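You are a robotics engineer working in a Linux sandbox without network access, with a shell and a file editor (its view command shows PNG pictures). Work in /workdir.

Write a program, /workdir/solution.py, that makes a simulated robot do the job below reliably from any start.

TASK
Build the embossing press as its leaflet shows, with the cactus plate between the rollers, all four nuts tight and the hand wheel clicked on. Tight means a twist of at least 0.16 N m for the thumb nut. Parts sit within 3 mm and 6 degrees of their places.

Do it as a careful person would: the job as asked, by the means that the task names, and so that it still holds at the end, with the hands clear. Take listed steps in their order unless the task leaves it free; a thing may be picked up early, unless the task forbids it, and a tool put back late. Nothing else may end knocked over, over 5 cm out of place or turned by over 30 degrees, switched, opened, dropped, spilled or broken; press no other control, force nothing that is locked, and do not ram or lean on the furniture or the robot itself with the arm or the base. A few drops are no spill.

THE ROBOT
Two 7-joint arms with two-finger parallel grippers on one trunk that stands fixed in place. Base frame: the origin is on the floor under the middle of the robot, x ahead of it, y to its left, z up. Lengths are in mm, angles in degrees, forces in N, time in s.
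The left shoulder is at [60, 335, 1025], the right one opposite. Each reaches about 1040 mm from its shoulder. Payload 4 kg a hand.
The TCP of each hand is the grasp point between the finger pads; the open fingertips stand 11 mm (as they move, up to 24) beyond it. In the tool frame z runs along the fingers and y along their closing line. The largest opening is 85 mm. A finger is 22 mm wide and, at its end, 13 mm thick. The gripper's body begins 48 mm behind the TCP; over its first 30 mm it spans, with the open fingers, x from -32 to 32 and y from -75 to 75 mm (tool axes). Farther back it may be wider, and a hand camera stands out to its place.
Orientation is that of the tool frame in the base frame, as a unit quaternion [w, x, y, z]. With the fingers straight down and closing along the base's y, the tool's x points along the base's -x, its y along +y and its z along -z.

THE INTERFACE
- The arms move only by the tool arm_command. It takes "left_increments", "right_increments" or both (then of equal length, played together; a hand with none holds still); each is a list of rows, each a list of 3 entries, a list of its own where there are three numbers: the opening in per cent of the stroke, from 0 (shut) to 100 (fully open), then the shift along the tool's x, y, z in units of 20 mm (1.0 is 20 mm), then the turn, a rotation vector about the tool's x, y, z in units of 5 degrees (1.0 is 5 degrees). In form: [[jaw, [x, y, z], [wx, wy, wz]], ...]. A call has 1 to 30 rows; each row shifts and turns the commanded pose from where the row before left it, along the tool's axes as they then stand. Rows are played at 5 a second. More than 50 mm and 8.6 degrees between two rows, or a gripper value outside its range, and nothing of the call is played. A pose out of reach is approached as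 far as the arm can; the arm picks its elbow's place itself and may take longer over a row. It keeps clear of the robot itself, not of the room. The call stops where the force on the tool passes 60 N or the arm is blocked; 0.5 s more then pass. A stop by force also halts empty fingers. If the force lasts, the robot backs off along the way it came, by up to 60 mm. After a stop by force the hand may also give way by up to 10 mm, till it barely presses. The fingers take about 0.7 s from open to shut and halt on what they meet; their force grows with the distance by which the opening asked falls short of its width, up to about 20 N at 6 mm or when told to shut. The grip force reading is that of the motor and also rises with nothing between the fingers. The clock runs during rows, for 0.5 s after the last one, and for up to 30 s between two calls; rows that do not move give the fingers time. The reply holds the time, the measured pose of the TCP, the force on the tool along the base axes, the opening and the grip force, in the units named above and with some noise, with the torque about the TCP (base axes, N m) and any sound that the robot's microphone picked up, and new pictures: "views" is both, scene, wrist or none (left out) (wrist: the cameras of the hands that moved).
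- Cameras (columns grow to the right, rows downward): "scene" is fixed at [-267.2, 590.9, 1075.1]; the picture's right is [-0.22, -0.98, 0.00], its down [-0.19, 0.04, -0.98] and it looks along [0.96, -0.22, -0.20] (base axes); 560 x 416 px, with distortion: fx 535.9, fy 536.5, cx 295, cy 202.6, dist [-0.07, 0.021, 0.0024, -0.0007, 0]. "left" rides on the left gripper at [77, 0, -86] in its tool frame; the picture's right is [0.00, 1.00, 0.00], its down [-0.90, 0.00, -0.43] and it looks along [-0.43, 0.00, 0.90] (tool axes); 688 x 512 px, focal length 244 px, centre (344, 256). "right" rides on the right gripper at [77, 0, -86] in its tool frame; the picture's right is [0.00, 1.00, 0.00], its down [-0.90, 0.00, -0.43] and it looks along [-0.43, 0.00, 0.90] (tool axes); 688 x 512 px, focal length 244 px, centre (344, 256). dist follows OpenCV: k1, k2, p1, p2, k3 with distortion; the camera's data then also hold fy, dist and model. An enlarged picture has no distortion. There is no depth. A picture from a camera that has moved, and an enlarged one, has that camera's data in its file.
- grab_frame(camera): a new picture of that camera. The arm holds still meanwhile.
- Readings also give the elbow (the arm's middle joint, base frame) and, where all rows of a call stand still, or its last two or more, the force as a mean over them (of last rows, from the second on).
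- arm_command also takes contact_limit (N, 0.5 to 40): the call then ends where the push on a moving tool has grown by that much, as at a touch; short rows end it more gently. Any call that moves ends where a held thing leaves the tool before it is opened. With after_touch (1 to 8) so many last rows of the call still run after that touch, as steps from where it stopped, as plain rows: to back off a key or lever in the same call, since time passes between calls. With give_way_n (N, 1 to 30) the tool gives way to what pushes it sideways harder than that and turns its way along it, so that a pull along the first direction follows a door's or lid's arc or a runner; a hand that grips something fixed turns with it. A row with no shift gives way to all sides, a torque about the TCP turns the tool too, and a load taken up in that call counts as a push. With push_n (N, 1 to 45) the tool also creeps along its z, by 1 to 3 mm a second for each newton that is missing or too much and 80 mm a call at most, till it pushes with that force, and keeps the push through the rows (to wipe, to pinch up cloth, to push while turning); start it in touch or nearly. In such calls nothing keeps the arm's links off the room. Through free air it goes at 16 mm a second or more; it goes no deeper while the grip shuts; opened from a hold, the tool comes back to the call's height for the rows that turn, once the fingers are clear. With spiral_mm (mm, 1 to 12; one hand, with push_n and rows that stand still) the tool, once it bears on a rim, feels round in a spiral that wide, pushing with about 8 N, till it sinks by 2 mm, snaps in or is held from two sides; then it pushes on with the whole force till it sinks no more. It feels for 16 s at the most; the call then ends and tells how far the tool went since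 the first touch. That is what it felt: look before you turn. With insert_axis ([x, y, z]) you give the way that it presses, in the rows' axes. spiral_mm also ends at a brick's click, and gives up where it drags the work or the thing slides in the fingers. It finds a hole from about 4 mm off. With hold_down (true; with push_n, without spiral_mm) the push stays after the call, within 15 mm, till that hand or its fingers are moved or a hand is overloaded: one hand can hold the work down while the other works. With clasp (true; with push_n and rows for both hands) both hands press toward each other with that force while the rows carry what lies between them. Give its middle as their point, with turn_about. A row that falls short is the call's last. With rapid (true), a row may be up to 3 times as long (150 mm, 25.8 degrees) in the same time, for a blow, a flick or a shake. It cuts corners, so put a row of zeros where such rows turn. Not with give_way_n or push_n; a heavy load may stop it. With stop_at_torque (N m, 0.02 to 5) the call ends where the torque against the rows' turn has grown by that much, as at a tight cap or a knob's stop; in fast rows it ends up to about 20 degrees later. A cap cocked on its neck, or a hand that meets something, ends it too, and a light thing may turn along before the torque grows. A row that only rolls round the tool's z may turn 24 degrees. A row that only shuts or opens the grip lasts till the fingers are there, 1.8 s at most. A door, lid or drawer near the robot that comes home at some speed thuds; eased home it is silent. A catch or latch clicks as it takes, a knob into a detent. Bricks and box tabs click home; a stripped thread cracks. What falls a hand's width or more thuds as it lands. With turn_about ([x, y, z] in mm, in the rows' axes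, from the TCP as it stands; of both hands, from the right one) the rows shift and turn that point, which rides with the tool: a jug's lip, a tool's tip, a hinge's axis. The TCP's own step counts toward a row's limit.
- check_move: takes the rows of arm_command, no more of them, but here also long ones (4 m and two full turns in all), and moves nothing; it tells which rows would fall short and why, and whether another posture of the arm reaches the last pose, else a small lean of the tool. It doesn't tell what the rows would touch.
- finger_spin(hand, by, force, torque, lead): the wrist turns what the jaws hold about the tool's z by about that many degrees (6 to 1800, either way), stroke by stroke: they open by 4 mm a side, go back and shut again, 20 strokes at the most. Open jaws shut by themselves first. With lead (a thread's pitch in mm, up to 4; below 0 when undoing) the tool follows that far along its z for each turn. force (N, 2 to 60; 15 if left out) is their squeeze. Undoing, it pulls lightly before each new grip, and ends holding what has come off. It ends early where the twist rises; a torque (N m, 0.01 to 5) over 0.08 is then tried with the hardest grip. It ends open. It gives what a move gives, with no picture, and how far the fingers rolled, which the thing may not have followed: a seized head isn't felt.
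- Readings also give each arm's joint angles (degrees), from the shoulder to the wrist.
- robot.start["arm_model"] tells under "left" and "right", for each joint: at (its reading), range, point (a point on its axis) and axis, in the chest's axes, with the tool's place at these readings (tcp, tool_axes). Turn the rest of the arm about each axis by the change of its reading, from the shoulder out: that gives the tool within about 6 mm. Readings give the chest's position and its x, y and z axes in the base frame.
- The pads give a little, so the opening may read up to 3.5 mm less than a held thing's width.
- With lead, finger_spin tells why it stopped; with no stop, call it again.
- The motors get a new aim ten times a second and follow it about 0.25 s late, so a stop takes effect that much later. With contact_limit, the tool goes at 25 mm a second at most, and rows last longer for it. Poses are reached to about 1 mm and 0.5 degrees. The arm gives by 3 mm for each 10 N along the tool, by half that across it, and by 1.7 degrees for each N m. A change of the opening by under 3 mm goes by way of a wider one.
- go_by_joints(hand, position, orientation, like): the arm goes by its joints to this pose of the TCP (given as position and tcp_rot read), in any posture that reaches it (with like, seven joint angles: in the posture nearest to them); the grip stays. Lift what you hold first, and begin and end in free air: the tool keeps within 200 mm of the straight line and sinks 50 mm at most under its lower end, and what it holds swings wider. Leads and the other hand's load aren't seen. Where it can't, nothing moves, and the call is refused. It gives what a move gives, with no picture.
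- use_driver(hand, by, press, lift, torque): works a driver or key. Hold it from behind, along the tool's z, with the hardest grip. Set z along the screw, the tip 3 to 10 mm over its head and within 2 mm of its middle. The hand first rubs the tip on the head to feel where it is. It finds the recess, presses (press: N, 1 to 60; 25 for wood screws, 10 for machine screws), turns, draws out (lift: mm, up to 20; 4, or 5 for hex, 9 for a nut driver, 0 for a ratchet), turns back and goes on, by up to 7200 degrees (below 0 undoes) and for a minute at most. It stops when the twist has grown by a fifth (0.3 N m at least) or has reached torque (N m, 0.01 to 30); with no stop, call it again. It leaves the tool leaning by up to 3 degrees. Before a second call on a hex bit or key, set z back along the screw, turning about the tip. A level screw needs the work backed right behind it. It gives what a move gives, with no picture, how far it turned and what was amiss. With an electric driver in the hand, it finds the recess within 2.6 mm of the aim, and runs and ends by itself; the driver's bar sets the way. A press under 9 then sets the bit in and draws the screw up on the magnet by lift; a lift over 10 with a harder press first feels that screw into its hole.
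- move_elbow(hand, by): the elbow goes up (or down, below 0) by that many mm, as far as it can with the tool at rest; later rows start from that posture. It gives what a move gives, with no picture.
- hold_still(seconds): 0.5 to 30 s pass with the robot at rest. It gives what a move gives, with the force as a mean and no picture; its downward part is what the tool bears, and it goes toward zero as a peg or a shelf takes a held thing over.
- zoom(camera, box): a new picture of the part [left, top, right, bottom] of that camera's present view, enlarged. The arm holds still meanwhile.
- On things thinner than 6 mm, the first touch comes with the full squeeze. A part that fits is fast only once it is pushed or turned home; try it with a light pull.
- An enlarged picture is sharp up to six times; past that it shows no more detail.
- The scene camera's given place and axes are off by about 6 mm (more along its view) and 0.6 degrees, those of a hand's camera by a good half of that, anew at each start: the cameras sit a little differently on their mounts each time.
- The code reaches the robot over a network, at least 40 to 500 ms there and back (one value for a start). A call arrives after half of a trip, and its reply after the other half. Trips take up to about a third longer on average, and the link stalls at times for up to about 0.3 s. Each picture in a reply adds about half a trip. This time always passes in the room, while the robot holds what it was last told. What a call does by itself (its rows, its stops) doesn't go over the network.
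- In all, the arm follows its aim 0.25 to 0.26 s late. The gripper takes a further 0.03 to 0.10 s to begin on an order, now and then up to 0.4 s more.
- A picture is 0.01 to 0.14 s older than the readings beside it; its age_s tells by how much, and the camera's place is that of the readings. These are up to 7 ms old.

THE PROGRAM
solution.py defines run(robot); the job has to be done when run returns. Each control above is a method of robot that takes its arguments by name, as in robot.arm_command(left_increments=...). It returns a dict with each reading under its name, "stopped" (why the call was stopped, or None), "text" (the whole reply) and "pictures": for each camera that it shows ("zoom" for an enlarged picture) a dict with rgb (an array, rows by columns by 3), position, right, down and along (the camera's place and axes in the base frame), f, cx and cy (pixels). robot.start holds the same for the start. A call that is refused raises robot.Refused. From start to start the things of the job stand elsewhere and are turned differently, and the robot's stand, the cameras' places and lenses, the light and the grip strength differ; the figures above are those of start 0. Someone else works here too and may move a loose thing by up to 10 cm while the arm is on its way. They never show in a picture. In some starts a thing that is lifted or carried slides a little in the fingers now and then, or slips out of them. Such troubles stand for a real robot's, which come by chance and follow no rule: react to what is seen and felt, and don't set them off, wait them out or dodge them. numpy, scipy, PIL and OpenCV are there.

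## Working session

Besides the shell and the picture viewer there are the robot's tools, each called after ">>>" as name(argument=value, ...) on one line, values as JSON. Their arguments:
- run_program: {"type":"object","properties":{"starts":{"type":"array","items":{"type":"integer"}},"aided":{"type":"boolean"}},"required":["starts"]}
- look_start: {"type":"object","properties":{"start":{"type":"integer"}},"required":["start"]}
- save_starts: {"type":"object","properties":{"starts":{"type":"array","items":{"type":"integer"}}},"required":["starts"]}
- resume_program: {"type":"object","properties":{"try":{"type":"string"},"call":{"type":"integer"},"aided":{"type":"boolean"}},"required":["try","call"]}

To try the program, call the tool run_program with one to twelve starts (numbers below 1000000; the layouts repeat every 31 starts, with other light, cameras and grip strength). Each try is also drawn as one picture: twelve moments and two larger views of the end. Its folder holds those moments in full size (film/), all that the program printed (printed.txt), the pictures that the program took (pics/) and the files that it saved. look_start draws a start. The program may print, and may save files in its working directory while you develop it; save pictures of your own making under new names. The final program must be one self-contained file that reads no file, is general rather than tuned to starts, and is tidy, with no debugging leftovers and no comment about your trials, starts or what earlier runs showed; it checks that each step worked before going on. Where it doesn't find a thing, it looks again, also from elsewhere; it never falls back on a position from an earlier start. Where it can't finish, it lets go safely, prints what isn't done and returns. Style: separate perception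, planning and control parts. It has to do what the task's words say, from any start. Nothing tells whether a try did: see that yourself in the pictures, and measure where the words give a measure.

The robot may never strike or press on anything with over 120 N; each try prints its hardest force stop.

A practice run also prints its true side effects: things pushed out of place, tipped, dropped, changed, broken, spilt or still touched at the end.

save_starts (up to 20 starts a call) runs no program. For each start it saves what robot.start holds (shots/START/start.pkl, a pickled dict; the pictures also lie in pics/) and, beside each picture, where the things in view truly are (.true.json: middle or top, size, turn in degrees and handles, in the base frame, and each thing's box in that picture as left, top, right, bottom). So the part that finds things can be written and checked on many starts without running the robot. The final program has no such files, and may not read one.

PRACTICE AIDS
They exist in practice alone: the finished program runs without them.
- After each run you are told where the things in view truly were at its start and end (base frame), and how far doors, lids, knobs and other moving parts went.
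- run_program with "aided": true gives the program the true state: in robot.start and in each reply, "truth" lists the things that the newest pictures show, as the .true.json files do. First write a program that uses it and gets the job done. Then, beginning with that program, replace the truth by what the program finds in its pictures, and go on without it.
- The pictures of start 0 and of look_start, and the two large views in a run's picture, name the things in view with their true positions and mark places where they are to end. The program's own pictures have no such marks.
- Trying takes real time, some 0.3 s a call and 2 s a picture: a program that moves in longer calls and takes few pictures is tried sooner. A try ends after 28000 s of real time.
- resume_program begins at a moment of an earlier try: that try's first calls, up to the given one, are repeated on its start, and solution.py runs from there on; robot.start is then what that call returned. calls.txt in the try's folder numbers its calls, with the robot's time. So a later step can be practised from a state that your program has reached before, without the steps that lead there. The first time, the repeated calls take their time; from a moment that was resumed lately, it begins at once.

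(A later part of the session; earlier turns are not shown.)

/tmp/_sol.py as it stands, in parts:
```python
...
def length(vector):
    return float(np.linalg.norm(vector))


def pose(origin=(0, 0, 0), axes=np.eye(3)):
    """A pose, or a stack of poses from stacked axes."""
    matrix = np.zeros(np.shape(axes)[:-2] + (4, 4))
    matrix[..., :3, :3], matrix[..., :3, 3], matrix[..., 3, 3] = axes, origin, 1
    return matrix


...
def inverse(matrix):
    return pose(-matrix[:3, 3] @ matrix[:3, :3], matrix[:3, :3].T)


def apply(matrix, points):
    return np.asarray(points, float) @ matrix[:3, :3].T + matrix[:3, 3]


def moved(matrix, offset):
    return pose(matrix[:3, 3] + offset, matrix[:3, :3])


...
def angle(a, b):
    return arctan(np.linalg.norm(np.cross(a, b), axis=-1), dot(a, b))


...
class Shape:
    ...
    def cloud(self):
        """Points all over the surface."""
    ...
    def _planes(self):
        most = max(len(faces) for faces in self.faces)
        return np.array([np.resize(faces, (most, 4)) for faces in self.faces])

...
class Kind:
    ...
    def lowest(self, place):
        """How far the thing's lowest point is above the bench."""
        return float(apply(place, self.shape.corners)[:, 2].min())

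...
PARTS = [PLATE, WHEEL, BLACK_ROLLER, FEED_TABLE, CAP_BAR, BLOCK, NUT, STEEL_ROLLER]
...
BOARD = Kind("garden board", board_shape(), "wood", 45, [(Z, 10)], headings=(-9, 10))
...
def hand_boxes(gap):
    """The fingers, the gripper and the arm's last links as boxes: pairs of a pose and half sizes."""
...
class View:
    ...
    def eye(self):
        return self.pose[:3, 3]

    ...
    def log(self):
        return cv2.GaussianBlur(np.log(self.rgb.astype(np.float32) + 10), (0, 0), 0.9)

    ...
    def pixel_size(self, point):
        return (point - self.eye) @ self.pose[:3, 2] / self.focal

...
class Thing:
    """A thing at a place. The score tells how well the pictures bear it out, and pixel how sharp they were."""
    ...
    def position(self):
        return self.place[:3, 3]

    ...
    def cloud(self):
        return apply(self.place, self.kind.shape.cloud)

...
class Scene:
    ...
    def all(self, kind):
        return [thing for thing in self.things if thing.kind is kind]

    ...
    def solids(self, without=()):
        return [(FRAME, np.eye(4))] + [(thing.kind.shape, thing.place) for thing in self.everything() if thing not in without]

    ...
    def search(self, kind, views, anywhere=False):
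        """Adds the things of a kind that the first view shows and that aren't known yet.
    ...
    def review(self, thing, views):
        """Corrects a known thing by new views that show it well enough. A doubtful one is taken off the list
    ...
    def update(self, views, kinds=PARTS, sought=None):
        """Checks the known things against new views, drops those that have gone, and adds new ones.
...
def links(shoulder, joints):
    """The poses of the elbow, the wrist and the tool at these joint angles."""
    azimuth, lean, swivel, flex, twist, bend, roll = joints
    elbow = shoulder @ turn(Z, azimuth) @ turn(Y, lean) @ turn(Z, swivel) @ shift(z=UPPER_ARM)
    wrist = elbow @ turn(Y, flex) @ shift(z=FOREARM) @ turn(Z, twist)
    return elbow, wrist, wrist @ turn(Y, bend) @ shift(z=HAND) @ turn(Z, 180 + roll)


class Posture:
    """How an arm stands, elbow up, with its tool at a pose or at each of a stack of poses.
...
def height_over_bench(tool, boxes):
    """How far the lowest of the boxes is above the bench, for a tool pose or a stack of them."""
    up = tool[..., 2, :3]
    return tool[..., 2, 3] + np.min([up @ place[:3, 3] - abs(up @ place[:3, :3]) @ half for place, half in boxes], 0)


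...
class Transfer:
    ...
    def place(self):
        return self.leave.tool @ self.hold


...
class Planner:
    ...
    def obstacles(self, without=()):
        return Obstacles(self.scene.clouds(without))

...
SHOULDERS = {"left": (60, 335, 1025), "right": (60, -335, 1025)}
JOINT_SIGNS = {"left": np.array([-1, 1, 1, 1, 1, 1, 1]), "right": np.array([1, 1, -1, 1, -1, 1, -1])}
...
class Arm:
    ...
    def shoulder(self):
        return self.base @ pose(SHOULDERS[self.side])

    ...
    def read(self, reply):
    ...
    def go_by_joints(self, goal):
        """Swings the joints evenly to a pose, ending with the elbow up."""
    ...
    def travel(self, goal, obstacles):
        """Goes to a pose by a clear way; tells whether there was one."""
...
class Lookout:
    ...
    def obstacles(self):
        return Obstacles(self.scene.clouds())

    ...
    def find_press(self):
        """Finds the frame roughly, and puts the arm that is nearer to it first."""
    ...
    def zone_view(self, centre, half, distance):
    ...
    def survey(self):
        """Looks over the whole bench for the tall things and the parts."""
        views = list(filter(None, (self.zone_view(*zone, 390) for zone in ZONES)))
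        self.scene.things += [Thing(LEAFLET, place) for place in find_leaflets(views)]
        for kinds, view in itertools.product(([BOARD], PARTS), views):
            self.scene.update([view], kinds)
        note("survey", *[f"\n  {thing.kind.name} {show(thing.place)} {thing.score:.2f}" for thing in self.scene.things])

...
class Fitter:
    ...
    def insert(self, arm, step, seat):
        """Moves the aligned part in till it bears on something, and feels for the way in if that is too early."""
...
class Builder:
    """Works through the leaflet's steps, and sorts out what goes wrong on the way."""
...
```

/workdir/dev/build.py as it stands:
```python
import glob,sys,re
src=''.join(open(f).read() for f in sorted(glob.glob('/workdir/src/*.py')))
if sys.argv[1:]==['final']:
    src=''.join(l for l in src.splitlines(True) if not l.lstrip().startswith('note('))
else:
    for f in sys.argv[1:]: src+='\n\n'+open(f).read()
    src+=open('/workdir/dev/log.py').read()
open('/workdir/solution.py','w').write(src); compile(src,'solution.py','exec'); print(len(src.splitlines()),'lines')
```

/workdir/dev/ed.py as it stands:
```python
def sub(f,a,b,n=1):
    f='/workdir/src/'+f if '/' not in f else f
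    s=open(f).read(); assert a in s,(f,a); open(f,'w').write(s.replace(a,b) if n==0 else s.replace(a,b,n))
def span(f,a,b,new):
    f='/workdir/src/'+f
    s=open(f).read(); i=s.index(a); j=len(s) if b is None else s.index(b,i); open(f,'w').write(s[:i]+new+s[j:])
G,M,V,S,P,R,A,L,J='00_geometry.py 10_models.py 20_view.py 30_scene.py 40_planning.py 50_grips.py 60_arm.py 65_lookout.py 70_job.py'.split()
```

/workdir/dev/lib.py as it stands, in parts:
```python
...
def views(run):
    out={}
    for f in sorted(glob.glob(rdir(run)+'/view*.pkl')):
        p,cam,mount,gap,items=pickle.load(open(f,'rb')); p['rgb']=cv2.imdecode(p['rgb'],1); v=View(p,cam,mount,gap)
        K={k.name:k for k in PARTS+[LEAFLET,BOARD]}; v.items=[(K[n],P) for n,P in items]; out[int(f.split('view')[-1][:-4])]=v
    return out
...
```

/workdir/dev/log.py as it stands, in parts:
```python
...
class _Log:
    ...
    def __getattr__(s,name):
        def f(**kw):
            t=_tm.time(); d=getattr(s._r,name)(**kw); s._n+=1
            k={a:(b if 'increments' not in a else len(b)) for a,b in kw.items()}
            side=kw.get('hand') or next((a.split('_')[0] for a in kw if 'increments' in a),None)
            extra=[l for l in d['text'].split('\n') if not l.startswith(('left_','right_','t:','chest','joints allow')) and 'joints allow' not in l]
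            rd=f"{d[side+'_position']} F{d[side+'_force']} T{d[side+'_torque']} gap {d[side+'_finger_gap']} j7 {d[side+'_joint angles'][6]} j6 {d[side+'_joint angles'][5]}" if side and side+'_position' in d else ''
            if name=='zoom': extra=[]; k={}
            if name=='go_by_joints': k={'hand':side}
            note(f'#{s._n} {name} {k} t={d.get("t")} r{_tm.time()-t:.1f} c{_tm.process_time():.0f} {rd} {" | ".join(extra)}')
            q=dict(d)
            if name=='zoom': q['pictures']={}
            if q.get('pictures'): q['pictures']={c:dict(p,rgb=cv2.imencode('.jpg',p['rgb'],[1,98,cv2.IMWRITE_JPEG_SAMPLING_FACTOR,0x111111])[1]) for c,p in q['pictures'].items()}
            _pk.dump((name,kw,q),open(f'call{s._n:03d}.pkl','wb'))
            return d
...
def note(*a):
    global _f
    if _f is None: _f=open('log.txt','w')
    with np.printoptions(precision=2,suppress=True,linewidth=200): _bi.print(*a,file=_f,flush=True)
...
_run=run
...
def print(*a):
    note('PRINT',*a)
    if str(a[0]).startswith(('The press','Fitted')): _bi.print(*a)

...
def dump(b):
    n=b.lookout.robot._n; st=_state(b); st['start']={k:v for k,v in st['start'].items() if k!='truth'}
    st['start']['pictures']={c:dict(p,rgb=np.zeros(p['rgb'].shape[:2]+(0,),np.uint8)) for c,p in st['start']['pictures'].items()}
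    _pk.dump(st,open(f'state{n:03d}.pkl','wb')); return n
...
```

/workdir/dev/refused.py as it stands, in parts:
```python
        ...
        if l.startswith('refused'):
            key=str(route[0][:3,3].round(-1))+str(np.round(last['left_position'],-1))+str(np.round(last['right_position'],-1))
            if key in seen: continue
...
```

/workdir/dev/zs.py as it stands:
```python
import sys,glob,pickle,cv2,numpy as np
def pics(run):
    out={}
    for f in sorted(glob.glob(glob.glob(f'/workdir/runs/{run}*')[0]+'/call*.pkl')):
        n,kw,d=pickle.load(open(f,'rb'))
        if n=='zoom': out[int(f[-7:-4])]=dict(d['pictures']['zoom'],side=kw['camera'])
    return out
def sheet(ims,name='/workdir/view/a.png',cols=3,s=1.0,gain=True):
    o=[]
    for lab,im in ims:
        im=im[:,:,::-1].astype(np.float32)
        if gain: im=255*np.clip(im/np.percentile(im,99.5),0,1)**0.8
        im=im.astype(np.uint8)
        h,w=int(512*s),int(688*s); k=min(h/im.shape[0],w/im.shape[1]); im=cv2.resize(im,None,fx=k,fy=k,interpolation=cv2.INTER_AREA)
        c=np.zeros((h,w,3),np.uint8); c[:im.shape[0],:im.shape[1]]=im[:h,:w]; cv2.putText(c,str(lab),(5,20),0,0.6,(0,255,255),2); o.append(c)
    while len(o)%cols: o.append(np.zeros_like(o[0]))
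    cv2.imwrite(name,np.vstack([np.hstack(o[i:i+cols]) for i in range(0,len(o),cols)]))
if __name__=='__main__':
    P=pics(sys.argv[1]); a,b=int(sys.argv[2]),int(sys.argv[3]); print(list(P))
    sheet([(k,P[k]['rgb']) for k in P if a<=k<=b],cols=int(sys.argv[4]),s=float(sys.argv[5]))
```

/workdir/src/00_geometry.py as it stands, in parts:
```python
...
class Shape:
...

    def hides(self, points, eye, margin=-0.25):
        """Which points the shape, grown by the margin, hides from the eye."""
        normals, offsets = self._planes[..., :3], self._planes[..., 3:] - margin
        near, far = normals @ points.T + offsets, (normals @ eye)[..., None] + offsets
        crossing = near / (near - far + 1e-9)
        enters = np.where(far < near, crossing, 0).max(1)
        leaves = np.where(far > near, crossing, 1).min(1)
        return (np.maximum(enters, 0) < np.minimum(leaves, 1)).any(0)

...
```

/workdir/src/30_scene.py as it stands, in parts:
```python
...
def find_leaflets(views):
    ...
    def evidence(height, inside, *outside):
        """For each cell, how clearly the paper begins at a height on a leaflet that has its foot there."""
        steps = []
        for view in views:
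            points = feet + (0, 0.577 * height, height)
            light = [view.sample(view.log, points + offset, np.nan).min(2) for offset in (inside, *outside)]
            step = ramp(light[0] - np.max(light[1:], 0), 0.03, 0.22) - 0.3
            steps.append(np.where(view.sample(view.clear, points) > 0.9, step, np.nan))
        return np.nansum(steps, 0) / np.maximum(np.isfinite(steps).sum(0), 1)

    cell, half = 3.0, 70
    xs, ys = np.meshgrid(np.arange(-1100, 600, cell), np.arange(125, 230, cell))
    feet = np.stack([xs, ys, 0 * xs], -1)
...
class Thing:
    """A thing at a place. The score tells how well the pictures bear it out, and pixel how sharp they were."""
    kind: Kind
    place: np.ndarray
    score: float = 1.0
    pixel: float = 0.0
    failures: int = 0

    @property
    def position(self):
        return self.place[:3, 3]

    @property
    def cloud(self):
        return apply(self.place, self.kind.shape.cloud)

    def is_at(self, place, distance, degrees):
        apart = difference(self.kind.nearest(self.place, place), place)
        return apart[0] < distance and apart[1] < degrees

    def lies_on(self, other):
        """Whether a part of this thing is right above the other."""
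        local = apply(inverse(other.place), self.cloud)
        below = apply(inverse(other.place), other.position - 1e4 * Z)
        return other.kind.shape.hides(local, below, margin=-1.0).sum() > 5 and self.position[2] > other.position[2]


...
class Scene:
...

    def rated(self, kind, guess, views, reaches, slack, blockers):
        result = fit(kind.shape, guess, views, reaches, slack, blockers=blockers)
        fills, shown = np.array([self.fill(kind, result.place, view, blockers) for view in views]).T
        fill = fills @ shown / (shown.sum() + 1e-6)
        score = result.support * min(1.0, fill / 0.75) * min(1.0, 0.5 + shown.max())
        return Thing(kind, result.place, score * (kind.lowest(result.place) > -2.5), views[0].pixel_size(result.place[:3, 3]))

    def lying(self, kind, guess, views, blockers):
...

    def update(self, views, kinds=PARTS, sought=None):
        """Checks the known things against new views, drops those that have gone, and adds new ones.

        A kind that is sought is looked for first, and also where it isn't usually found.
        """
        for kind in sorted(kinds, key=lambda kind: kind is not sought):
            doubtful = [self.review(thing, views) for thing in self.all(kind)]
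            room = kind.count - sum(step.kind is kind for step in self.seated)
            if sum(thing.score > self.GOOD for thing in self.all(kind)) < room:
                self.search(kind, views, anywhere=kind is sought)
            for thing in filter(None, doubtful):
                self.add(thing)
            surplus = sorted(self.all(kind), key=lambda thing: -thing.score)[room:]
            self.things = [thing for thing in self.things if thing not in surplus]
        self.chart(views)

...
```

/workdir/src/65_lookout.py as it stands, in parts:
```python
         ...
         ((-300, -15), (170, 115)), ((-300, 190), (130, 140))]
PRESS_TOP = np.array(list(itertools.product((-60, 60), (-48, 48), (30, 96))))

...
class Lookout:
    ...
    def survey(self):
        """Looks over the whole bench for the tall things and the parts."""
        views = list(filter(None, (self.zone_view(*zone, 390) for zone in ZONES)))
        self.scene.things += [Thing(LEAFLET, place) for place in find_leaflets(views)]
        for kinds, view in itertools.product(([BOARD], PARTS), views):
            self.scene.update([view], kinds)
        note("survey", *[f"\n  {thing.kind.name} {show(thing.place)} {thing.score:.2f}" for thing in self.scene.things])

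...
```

```bash
cd /workdir; export OMP_NUM_THREADS=1 OPENBLAS_NUM_THREADS=1; cat > /tmp/t.py <<'E'
import sys; sys.path.insert(0,'/workdir/dev')
from lib import *
import re
def stats(side,a,b):
    sh=pose(SHOULDERS[side]); J=np.linspace(np.array(a,float),np.array(b,float),21); L=[links(sh,j) for j in J]; T=np.array([l[2] for l in L]); p=T[:,:3,3]
    d=p[-1]-p[0]; s=np.clip((p-p[0])@d/(d@d+1e-9),0,1); dev=np.linalg.norm(p-p[0]-s[:,None]*d,axis=1).max()
    return round(dev),round(min(p[0,2],p[-1,2])-p[:,2].min()),round(height_over_bench(T,hand_boxes(30)).min()-740),round(abs(J[-1]-J[0])[6]),round(angle(T[:,:3,2],-Z).max())
print('refused: dev sink overbench dj7 tilt')
for x in (('right',[6,36,-1,89,28,50,94],[27,64,0,31,-20,96,-63]),('right',[46,58,1,66,-30,72,-51],[62,60,0,94,-74,64,151]),('right',[46,57,1,65,-29,74,-53],[62,57,0,95,-73,65,149]),('left',[2,22,2,103,-43,28,-115],[-26,71,0,42,28,93,45])): print(stats(*x))
rows=[]
for d in sorted(glob.glob('/workdir/runs/021*')):
    last=None
    for f in sorted(glob.glob(d+'/call*.pkl')):
        n,kw,q=pickle.load(open(f,'rb'))
        if n=='go_by_joints' and not q['stopped']:
            s=kw['hand']; a,b=(JOINT_SIGNS[s]*x[s+'_joint angles'] for x in(last,q)); rows.append((*stats(s,a,b),q[s+'_finger_gap']<82,abs(b-JOINT_SIGNS[s]*kw['like']).max(),b[5],q['t']-last['t']))
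        if 'left_position' in q: last=q
R=np.array(rows,float); np.save('/tmp/R.npy',R); print(len(R))
for load in(0,1):
    Q=R[R[:,5]==load]; print(load,len(Q),'\n',np.percentile(Q,[0,1,5,50,95,99,100],axis=0).round())
print(R[(R[:,5]==1)&(R[:,3]>130)].round())
E
python3 /tmp/t.py
```

```text
refused: dev sink overbench dj7 tilt
(21, 18, 113, 157, 23)
(22, 0, 22, 202, 60)
(24, 3, 42, 202, 60)
(51, 0, 27, 160, 38)
1657
0 1223 
 [[  0.   0.   4.   0.   0.   0.   0.  21.   1.]
 [  0.   0.  27.   0.   0.   0.   1.  29.   1.]
 [  0.   0.  31.   0.   1.   0.   1.  33.   1.]
 [  5.   0.  65.  20.  10.   0.   1.  54.   3.]
 [ 47.   4. 217. 115.  38.   0.   3.  84.  32.]
 [125.  15. 272. 154.  53.   0.   7.  94.  34.]
 [363.  34. 321. 298.  60.   0.  27. 101.  37.]]
1 434 
 [[  0.   0.  16.   0.   0.   1.   0.  22.   1.]
 [  0.   0.  19.   0.   0.   1.   1.  25.   1.]
 [  0.   0.  27.   0.   0.   1.   1.  36.   1.]
 [  2.   0.  55.   2.   0.   1.   1.  55.   2.]
 [ 39.   0. 133. 117.  30.   1.   2.  80.   8.]
 [ 81.  16. 136. 167.  55.   1.   3.  92.  11.]
 [105.  40. 222. 208.  60.   1.  11. 111.  24.]]
[[  6.   0.  27. 135.   7.   1.   2.  42.   9.]
 [ 18.   1.  54. 208.  16.   1.   2.  37.  11.]
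 [ 77.   0. 116. 146.  15.   1.   1.  40.   8.]
 [  4.   2.  19. 144.   8.   1.   1.  65.   8.]
 [  7.   0.  77. 133.   0.   1.   1.  50.   8.]
 [ 19.  17. 109. 139.  22.   1.   1.  77.   8.]
 [ 17.   0. 112. 132.   1.   1.   2.  58.   8.]
 [  7.   0. 129. 163.   1.   1.   2.  60.   9.]
 [ 36.   0. 113. 179.   0.   1.   1.  63.  10.]
 [ 52.   0.  44. 169.  37.   1.   3.  71.  10.]
 [  9.   0. 131. 151.   0.   1.   2.  68.   9.]
 [ 25.   0. 126. 156.   1.   1.   2.  79.   9.]
 [  3.   0. 107. 141.   0.   1.   1.  62.   8.]
 [ 40.  39. 133. 163.  30.   1.   2. 103.   9.]
 [ 12.   0.  28. 134.   0.   1.   2.  46.   9.]
 [  6.   0. 130. 176.   1.   1.   2.  49.  10.]
 [ 24.   0.  49. 134.   0.   1.   1.  47.   9.]
 [  7.   0.  28. 131.   8.   1.   3.  42.   8.]
 [ 41.  40. 124. 205.  30.   1.   2.  44.  13.]
 [ 39.   0.  84. 139.  15.   1.   1.  39.   8.]]
```

```bash
cd /workdir; export OMP_NUM_THREADS=1 OPENBLAS_NUM_THREADS=1; cat > /tmp/t.py <<'E'
import sys; sys.path.insert(0,'/workdir/dev')
from lib import *
def stats(side,a,b):
    sh=pose(SHOULDERS[side]); J=np.linspace(np.array(a,float),np.array(b,float),21); T=np.array([links(sh,j)[2] for j in J]); up=T[:,2,:3]
    e=angle(up[0],up[-1]); a0=angle(up,up[0]); a1=angle(up,up[-1])
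    return round(float(e)),round(a0.max()),round(np.minimum(a0,a1).max()),round((a0+a1).max()-e),round(np.maximum(a0,a1).max()-e)
print('refused: ends, from start, from nearest, detour, beyond')
for x in (('right',[6,36,-1,89,28,50,94],[27,64,0,31,-20,96,-63]),('right',[46,58,1,66,-30,72,-51],[62,60,0,94,-74,64,151]),('left',[2,22,2,103,-43,28,-115],[-26,71,0,42,28,93,45]),('left',[-12,53,-1,60,3,44,-5],[-57,69,0,24,10,66,-28])): print(stats(*x))
rows=[]
for d in sorted(glob.glob('/workdir/runs/02[01]*')+glob.glob('/workdir/runs/01[5-9]*')):
    last=None
    for f in sorted(glob.glob(d+'/call*.pkl')):
        n,kw,q=pickle.load(open(f,'rb'))
        if n=='go_by_joints' and not q['stopped'] and q[kw['hand']+'_finger_gap']<82:
            s=kw['hand']; a,b=(JOINT_SIGNS[s]*x[s+'_joint angles'] for x in(last,q)); rows.append((*stats(s,a,b),abs(b-a)[6],b[5],q['t']-last['t']))
        if 'left_position' in q: last=q
R=np.array(rows,float); print(len(R)); print(R[np.argsort(-R[:,4])[:12]].round())
E
python3 /tmp/t.py
```

```text
refused: ends, from start, from nearest, detour, beyond
(1, 18, 18, 37, 18)
(90, 90, 61, 34, 2)
(1, 35, 35, 69, 34)
(1, 1, 1, 0, 0)
623
[[  0.  30.  30.  60.  30. 169.  71.  10.]
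 [  0.  29.  29.  58.  29. 205.  44.  13.]
 [  0.  26.  26.  51.  25. 163. 103.   9.]
 [  0.  25.  24.  49.  24. 176.  62.  10.]
 [  0.  15.  15.  31.  15. 139.  77.   8.]
 [ 12.  18.  18.  32.  14.  94.  59.   6.]
 [  1.  12.  11.  22.  11.  89.  74.   6.]
 [  0.  10.  10.  19.  10. 134.  87.   8.]
 [  0.   8.   8.  16.   8. 146.  40.   8.]
 [  0.   8.   8.  16.   8. 139.  39.   8.]
 [  0.   6.   6.  12.   6. 135.  42.   9.]
 [  0.   6.   6.  12.   6. 131.  42.   8.]]
```

```bash
cd /workdir; export OMP_NUM_THREADS=1 OPENBLAS_NUM_THREADS=1; python3 - <<'E'
import sys; sys.path.insert(0,'dev')
from ed import *
sub(G,'''    def hides(self, points, eye, margin=-0.25):''','''    def encloses(self, points, depth):
        """Which points lie at least so deep within one of the pieces."""
        return (self._planes[..., :3] @ points.T + self._planes[..., 3:] < -depth).all(1).any(0)

    def hides(self, points, eye, margin=-0.25):''')
sub(S,'''    def rated(self, kind, guess''','''    def has_room(self, thing):
        """Whether a thing could be where it is without sinking into the bench or the press."""
        points = thing.cloud[::5]
        press = self.solids(self.things) if length(thing.position[:2]) < 130 + thing.kind.radius else []
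        sunk = sum(shape.encloses(apply(inverse(place), points), 2).mean() for shape, place in press)
        return sunk < 0.08 and thing.kind.lowest(thing.place) > -2.5

    def rated(self, kind, guess''')
sub(S,'''        score = result.support * min(1.0, fill / 0.75) * min(1.0, 0.5 + shown.max())
        return Thing(kind, result.place, score * (kind.lowest(result.place) > -2.5), views[0].pixel_size(result.place[:3, 3]))
''','''        thing = Thing(kind, result.place, pixel=views[0].pixel_size(result.place[:3, 3]))
        thing.score = result.support * min(1.0, fill / 0.75) * min(1.0, 0.5 + shown.max()) * self.has_room(thing)
        return thing
''')
sub(S,'''    def update(self, views, kinds=PARTS, sought=None):
        """Checks the known things against new views, drops those that have gone, and adds new ones.

        A kind that is sought is looked for first, and also where it isn't usually found.
        """
        for kind in sorted(kinds, key=lambda kind: kind is not sought):
            doubtful = [self.review(thing, views) for thing in self.all(kind)]
            room = kind.count - sum(step.kind is kind for step in self.seated)
''','''    def update(self, views, sought=None):
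        """Checks the known parts against new views, drops those that have gone, and adds new ones.

        A kind that is sought is looked for first, and also where it isn't usually found. A thing that
        has failed again and again may be a false one, and doesn't keep others of its kind off the list.
        """
        for kind in sorted(PARTS, key=lambda kind: kind is not sought):
            doubtful = [self.review(thing, views) for thing in self.all(kind)]
            room = kind.count - sum(step.kind is kind for step in self.seated)
            room += sum(thing.is_suspect for thing in self.all(kind))
''')
sub(S,'''    def is_at(self''','''    @property
    def is_suspect(self):
        return self.failures >= 2

    def is_at(self''')
sub(L,'''        for kinds, view in itertools.product(([BOARD], PARTS), views):
            self.scene.update([view], kinds)
''','''        for view in views:
            self.scene.search(BOARD, [view])
        for _ in range(3):
            view = not self.scene.all(BOARD) and self.zone_view(*BOARD_ZONE, 390)
            if view:
                self.scene.search(BOARD, [view])
        for view in views:
            self.scene.update([view])
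''')
sub(L,'''PRESS_TOP =''','''BOARD_ZONE = ((-400, 0), (90, 115))
PRESS_TOP =''')
E
cat > /tmp/exp.py <<'E'
def _probe(robot,side,j,label,d=(0,0,0)):
    sh=pose(SHOULDERS[side]); T=moved(links(sh,np.array(j,float))[2],np.array(d,float)); j=Posture(sh,T).joints
    x,y,z,w=Rotation.from_matrix(T[:3,:3]).as_quat().tolist()
    try:
        r=robot.go_by_joints(hand=side,position=T[:3,3].tolist(),orientation=[w,x,y,z],like=(JOINT_SIGNS[side]*j).tolist()); note('PROBE ok',label,T[:3,3].round(),j.round(),np.round(JOINT_SIGNS[side]*r[side+'_joint angles'])); return True
    except robot.Refused as e: note('PROBE refused',label,T[:3,3].round(),j.round(),e)
def run(robot):
    key=round(robot.start['left_position'][0]/5),round(robot.start['left_position'][1]/5)
    b=Builder(robot); b.lookout.find_press()
    for name,pos in KNOWN.items():
        if length(np.array(pos)-np.r_[robot.start['left_position'],robot.start['right_position']])<4: break
    else: name=None
    b.lookout.survey(); note('STEP survey',dump(b))
    P=lambda *a:_probe(robot,*a)
    if name==104:
        a,g=[2,22,2,103,-43,28,-115],[-26,71,0,42,28,93,45]; m=(np.array(a)+g)/2; up=(0,0,45)
        b.arms[0].travel(b.arms[0].shoulder@links(np.eye(4),np.array(a,float))[2],b.lookout.obstacles())
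        for label,j,d in (('same',g,up),('high',g,(0,0,150)),('half',m,up),('3/4',(m+g)/2,up)):
            ok=P('left',j,label,d)
            if ok and label=='same': break
            if ok: P('left',g,'goal from '+label,up); P('left',a,'back')
        P('left',a,'back'); P('left',g,'off wall',(-40,40,45)); P('left',a,'back')
        P('right',[0,0,0,99,0,81,0],'right away'); P('left',g,'right away',up); P('left',a,'back')
    if name==100:
        a,g=[6,36,-1,89,28,50,94],[27,64,0,31,-20,96,-63]; m=(np.array(a)+g)/2
        b.arms[0].travel(b.arms[0].shoulder@links(np.eye(4),np.array(a,float))[2],b.lookout.obstacles())
        P('right',g,'same'); P('right',a,'back'); P('right',m,'half'); P('right',g,'from half'); P('right',m,'half'); P('right',a,'back')
        a,g=[46,57,1,65,-29,74,-53],[62,57,0,95,-73,65,149]; m=(np.array(a)+g)/2; up=(0,0,50)
        P('right',a,'a',(0,0,100)); P('right',a,'a',up); P('right',g,'same',up); P('right',a,'back',up); P('right',m,'half',up); P('right',g,'from half',up)
E
python3 - <<'E'
import pickle
K={}
for s in (100,104):
    d=pickle.load(open(f'/workdir/runs/021_start{s}/call000.pkl','rb'))[2]; K[s]=list(d['left_position'])+list(d['right_position'])
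open('/tmp/exp.py','a').write(f'KNOWN={K}\n'); print(K)
s=open('/workdir/dev/log.py').read()
s=s.replace("""    t=_tm.time()
    try: _run(_Log(robot))""","""    t=_tm.time()
    import signal
    def _late(*a): raise TimeoutError('dev limit')
    try: signal.signal(signal.SIGALRM,_late); signal.alarm(4300)
    except Exception as e: note('no alarm',e)
    try: _run(_Log(robot))""").replace("""            t=_tm.time(); d=getattr""","""            if _tm.process_time()>900: raise TimeoutError('dev cpu limit')
            t=_tm.time(); d=getattr""")
open('/workdir/dev/log.py','w').write(s)
E
python3 dev/build.py /tmp/exp.py
```

```text
{100: [543.3, 7.1, 1075.4, 443.3, -443.5, 1078.5], 104: [364.2, 508.7, 1038.8, 376.9, 2.7, 1031.8]}
2538 lines
```

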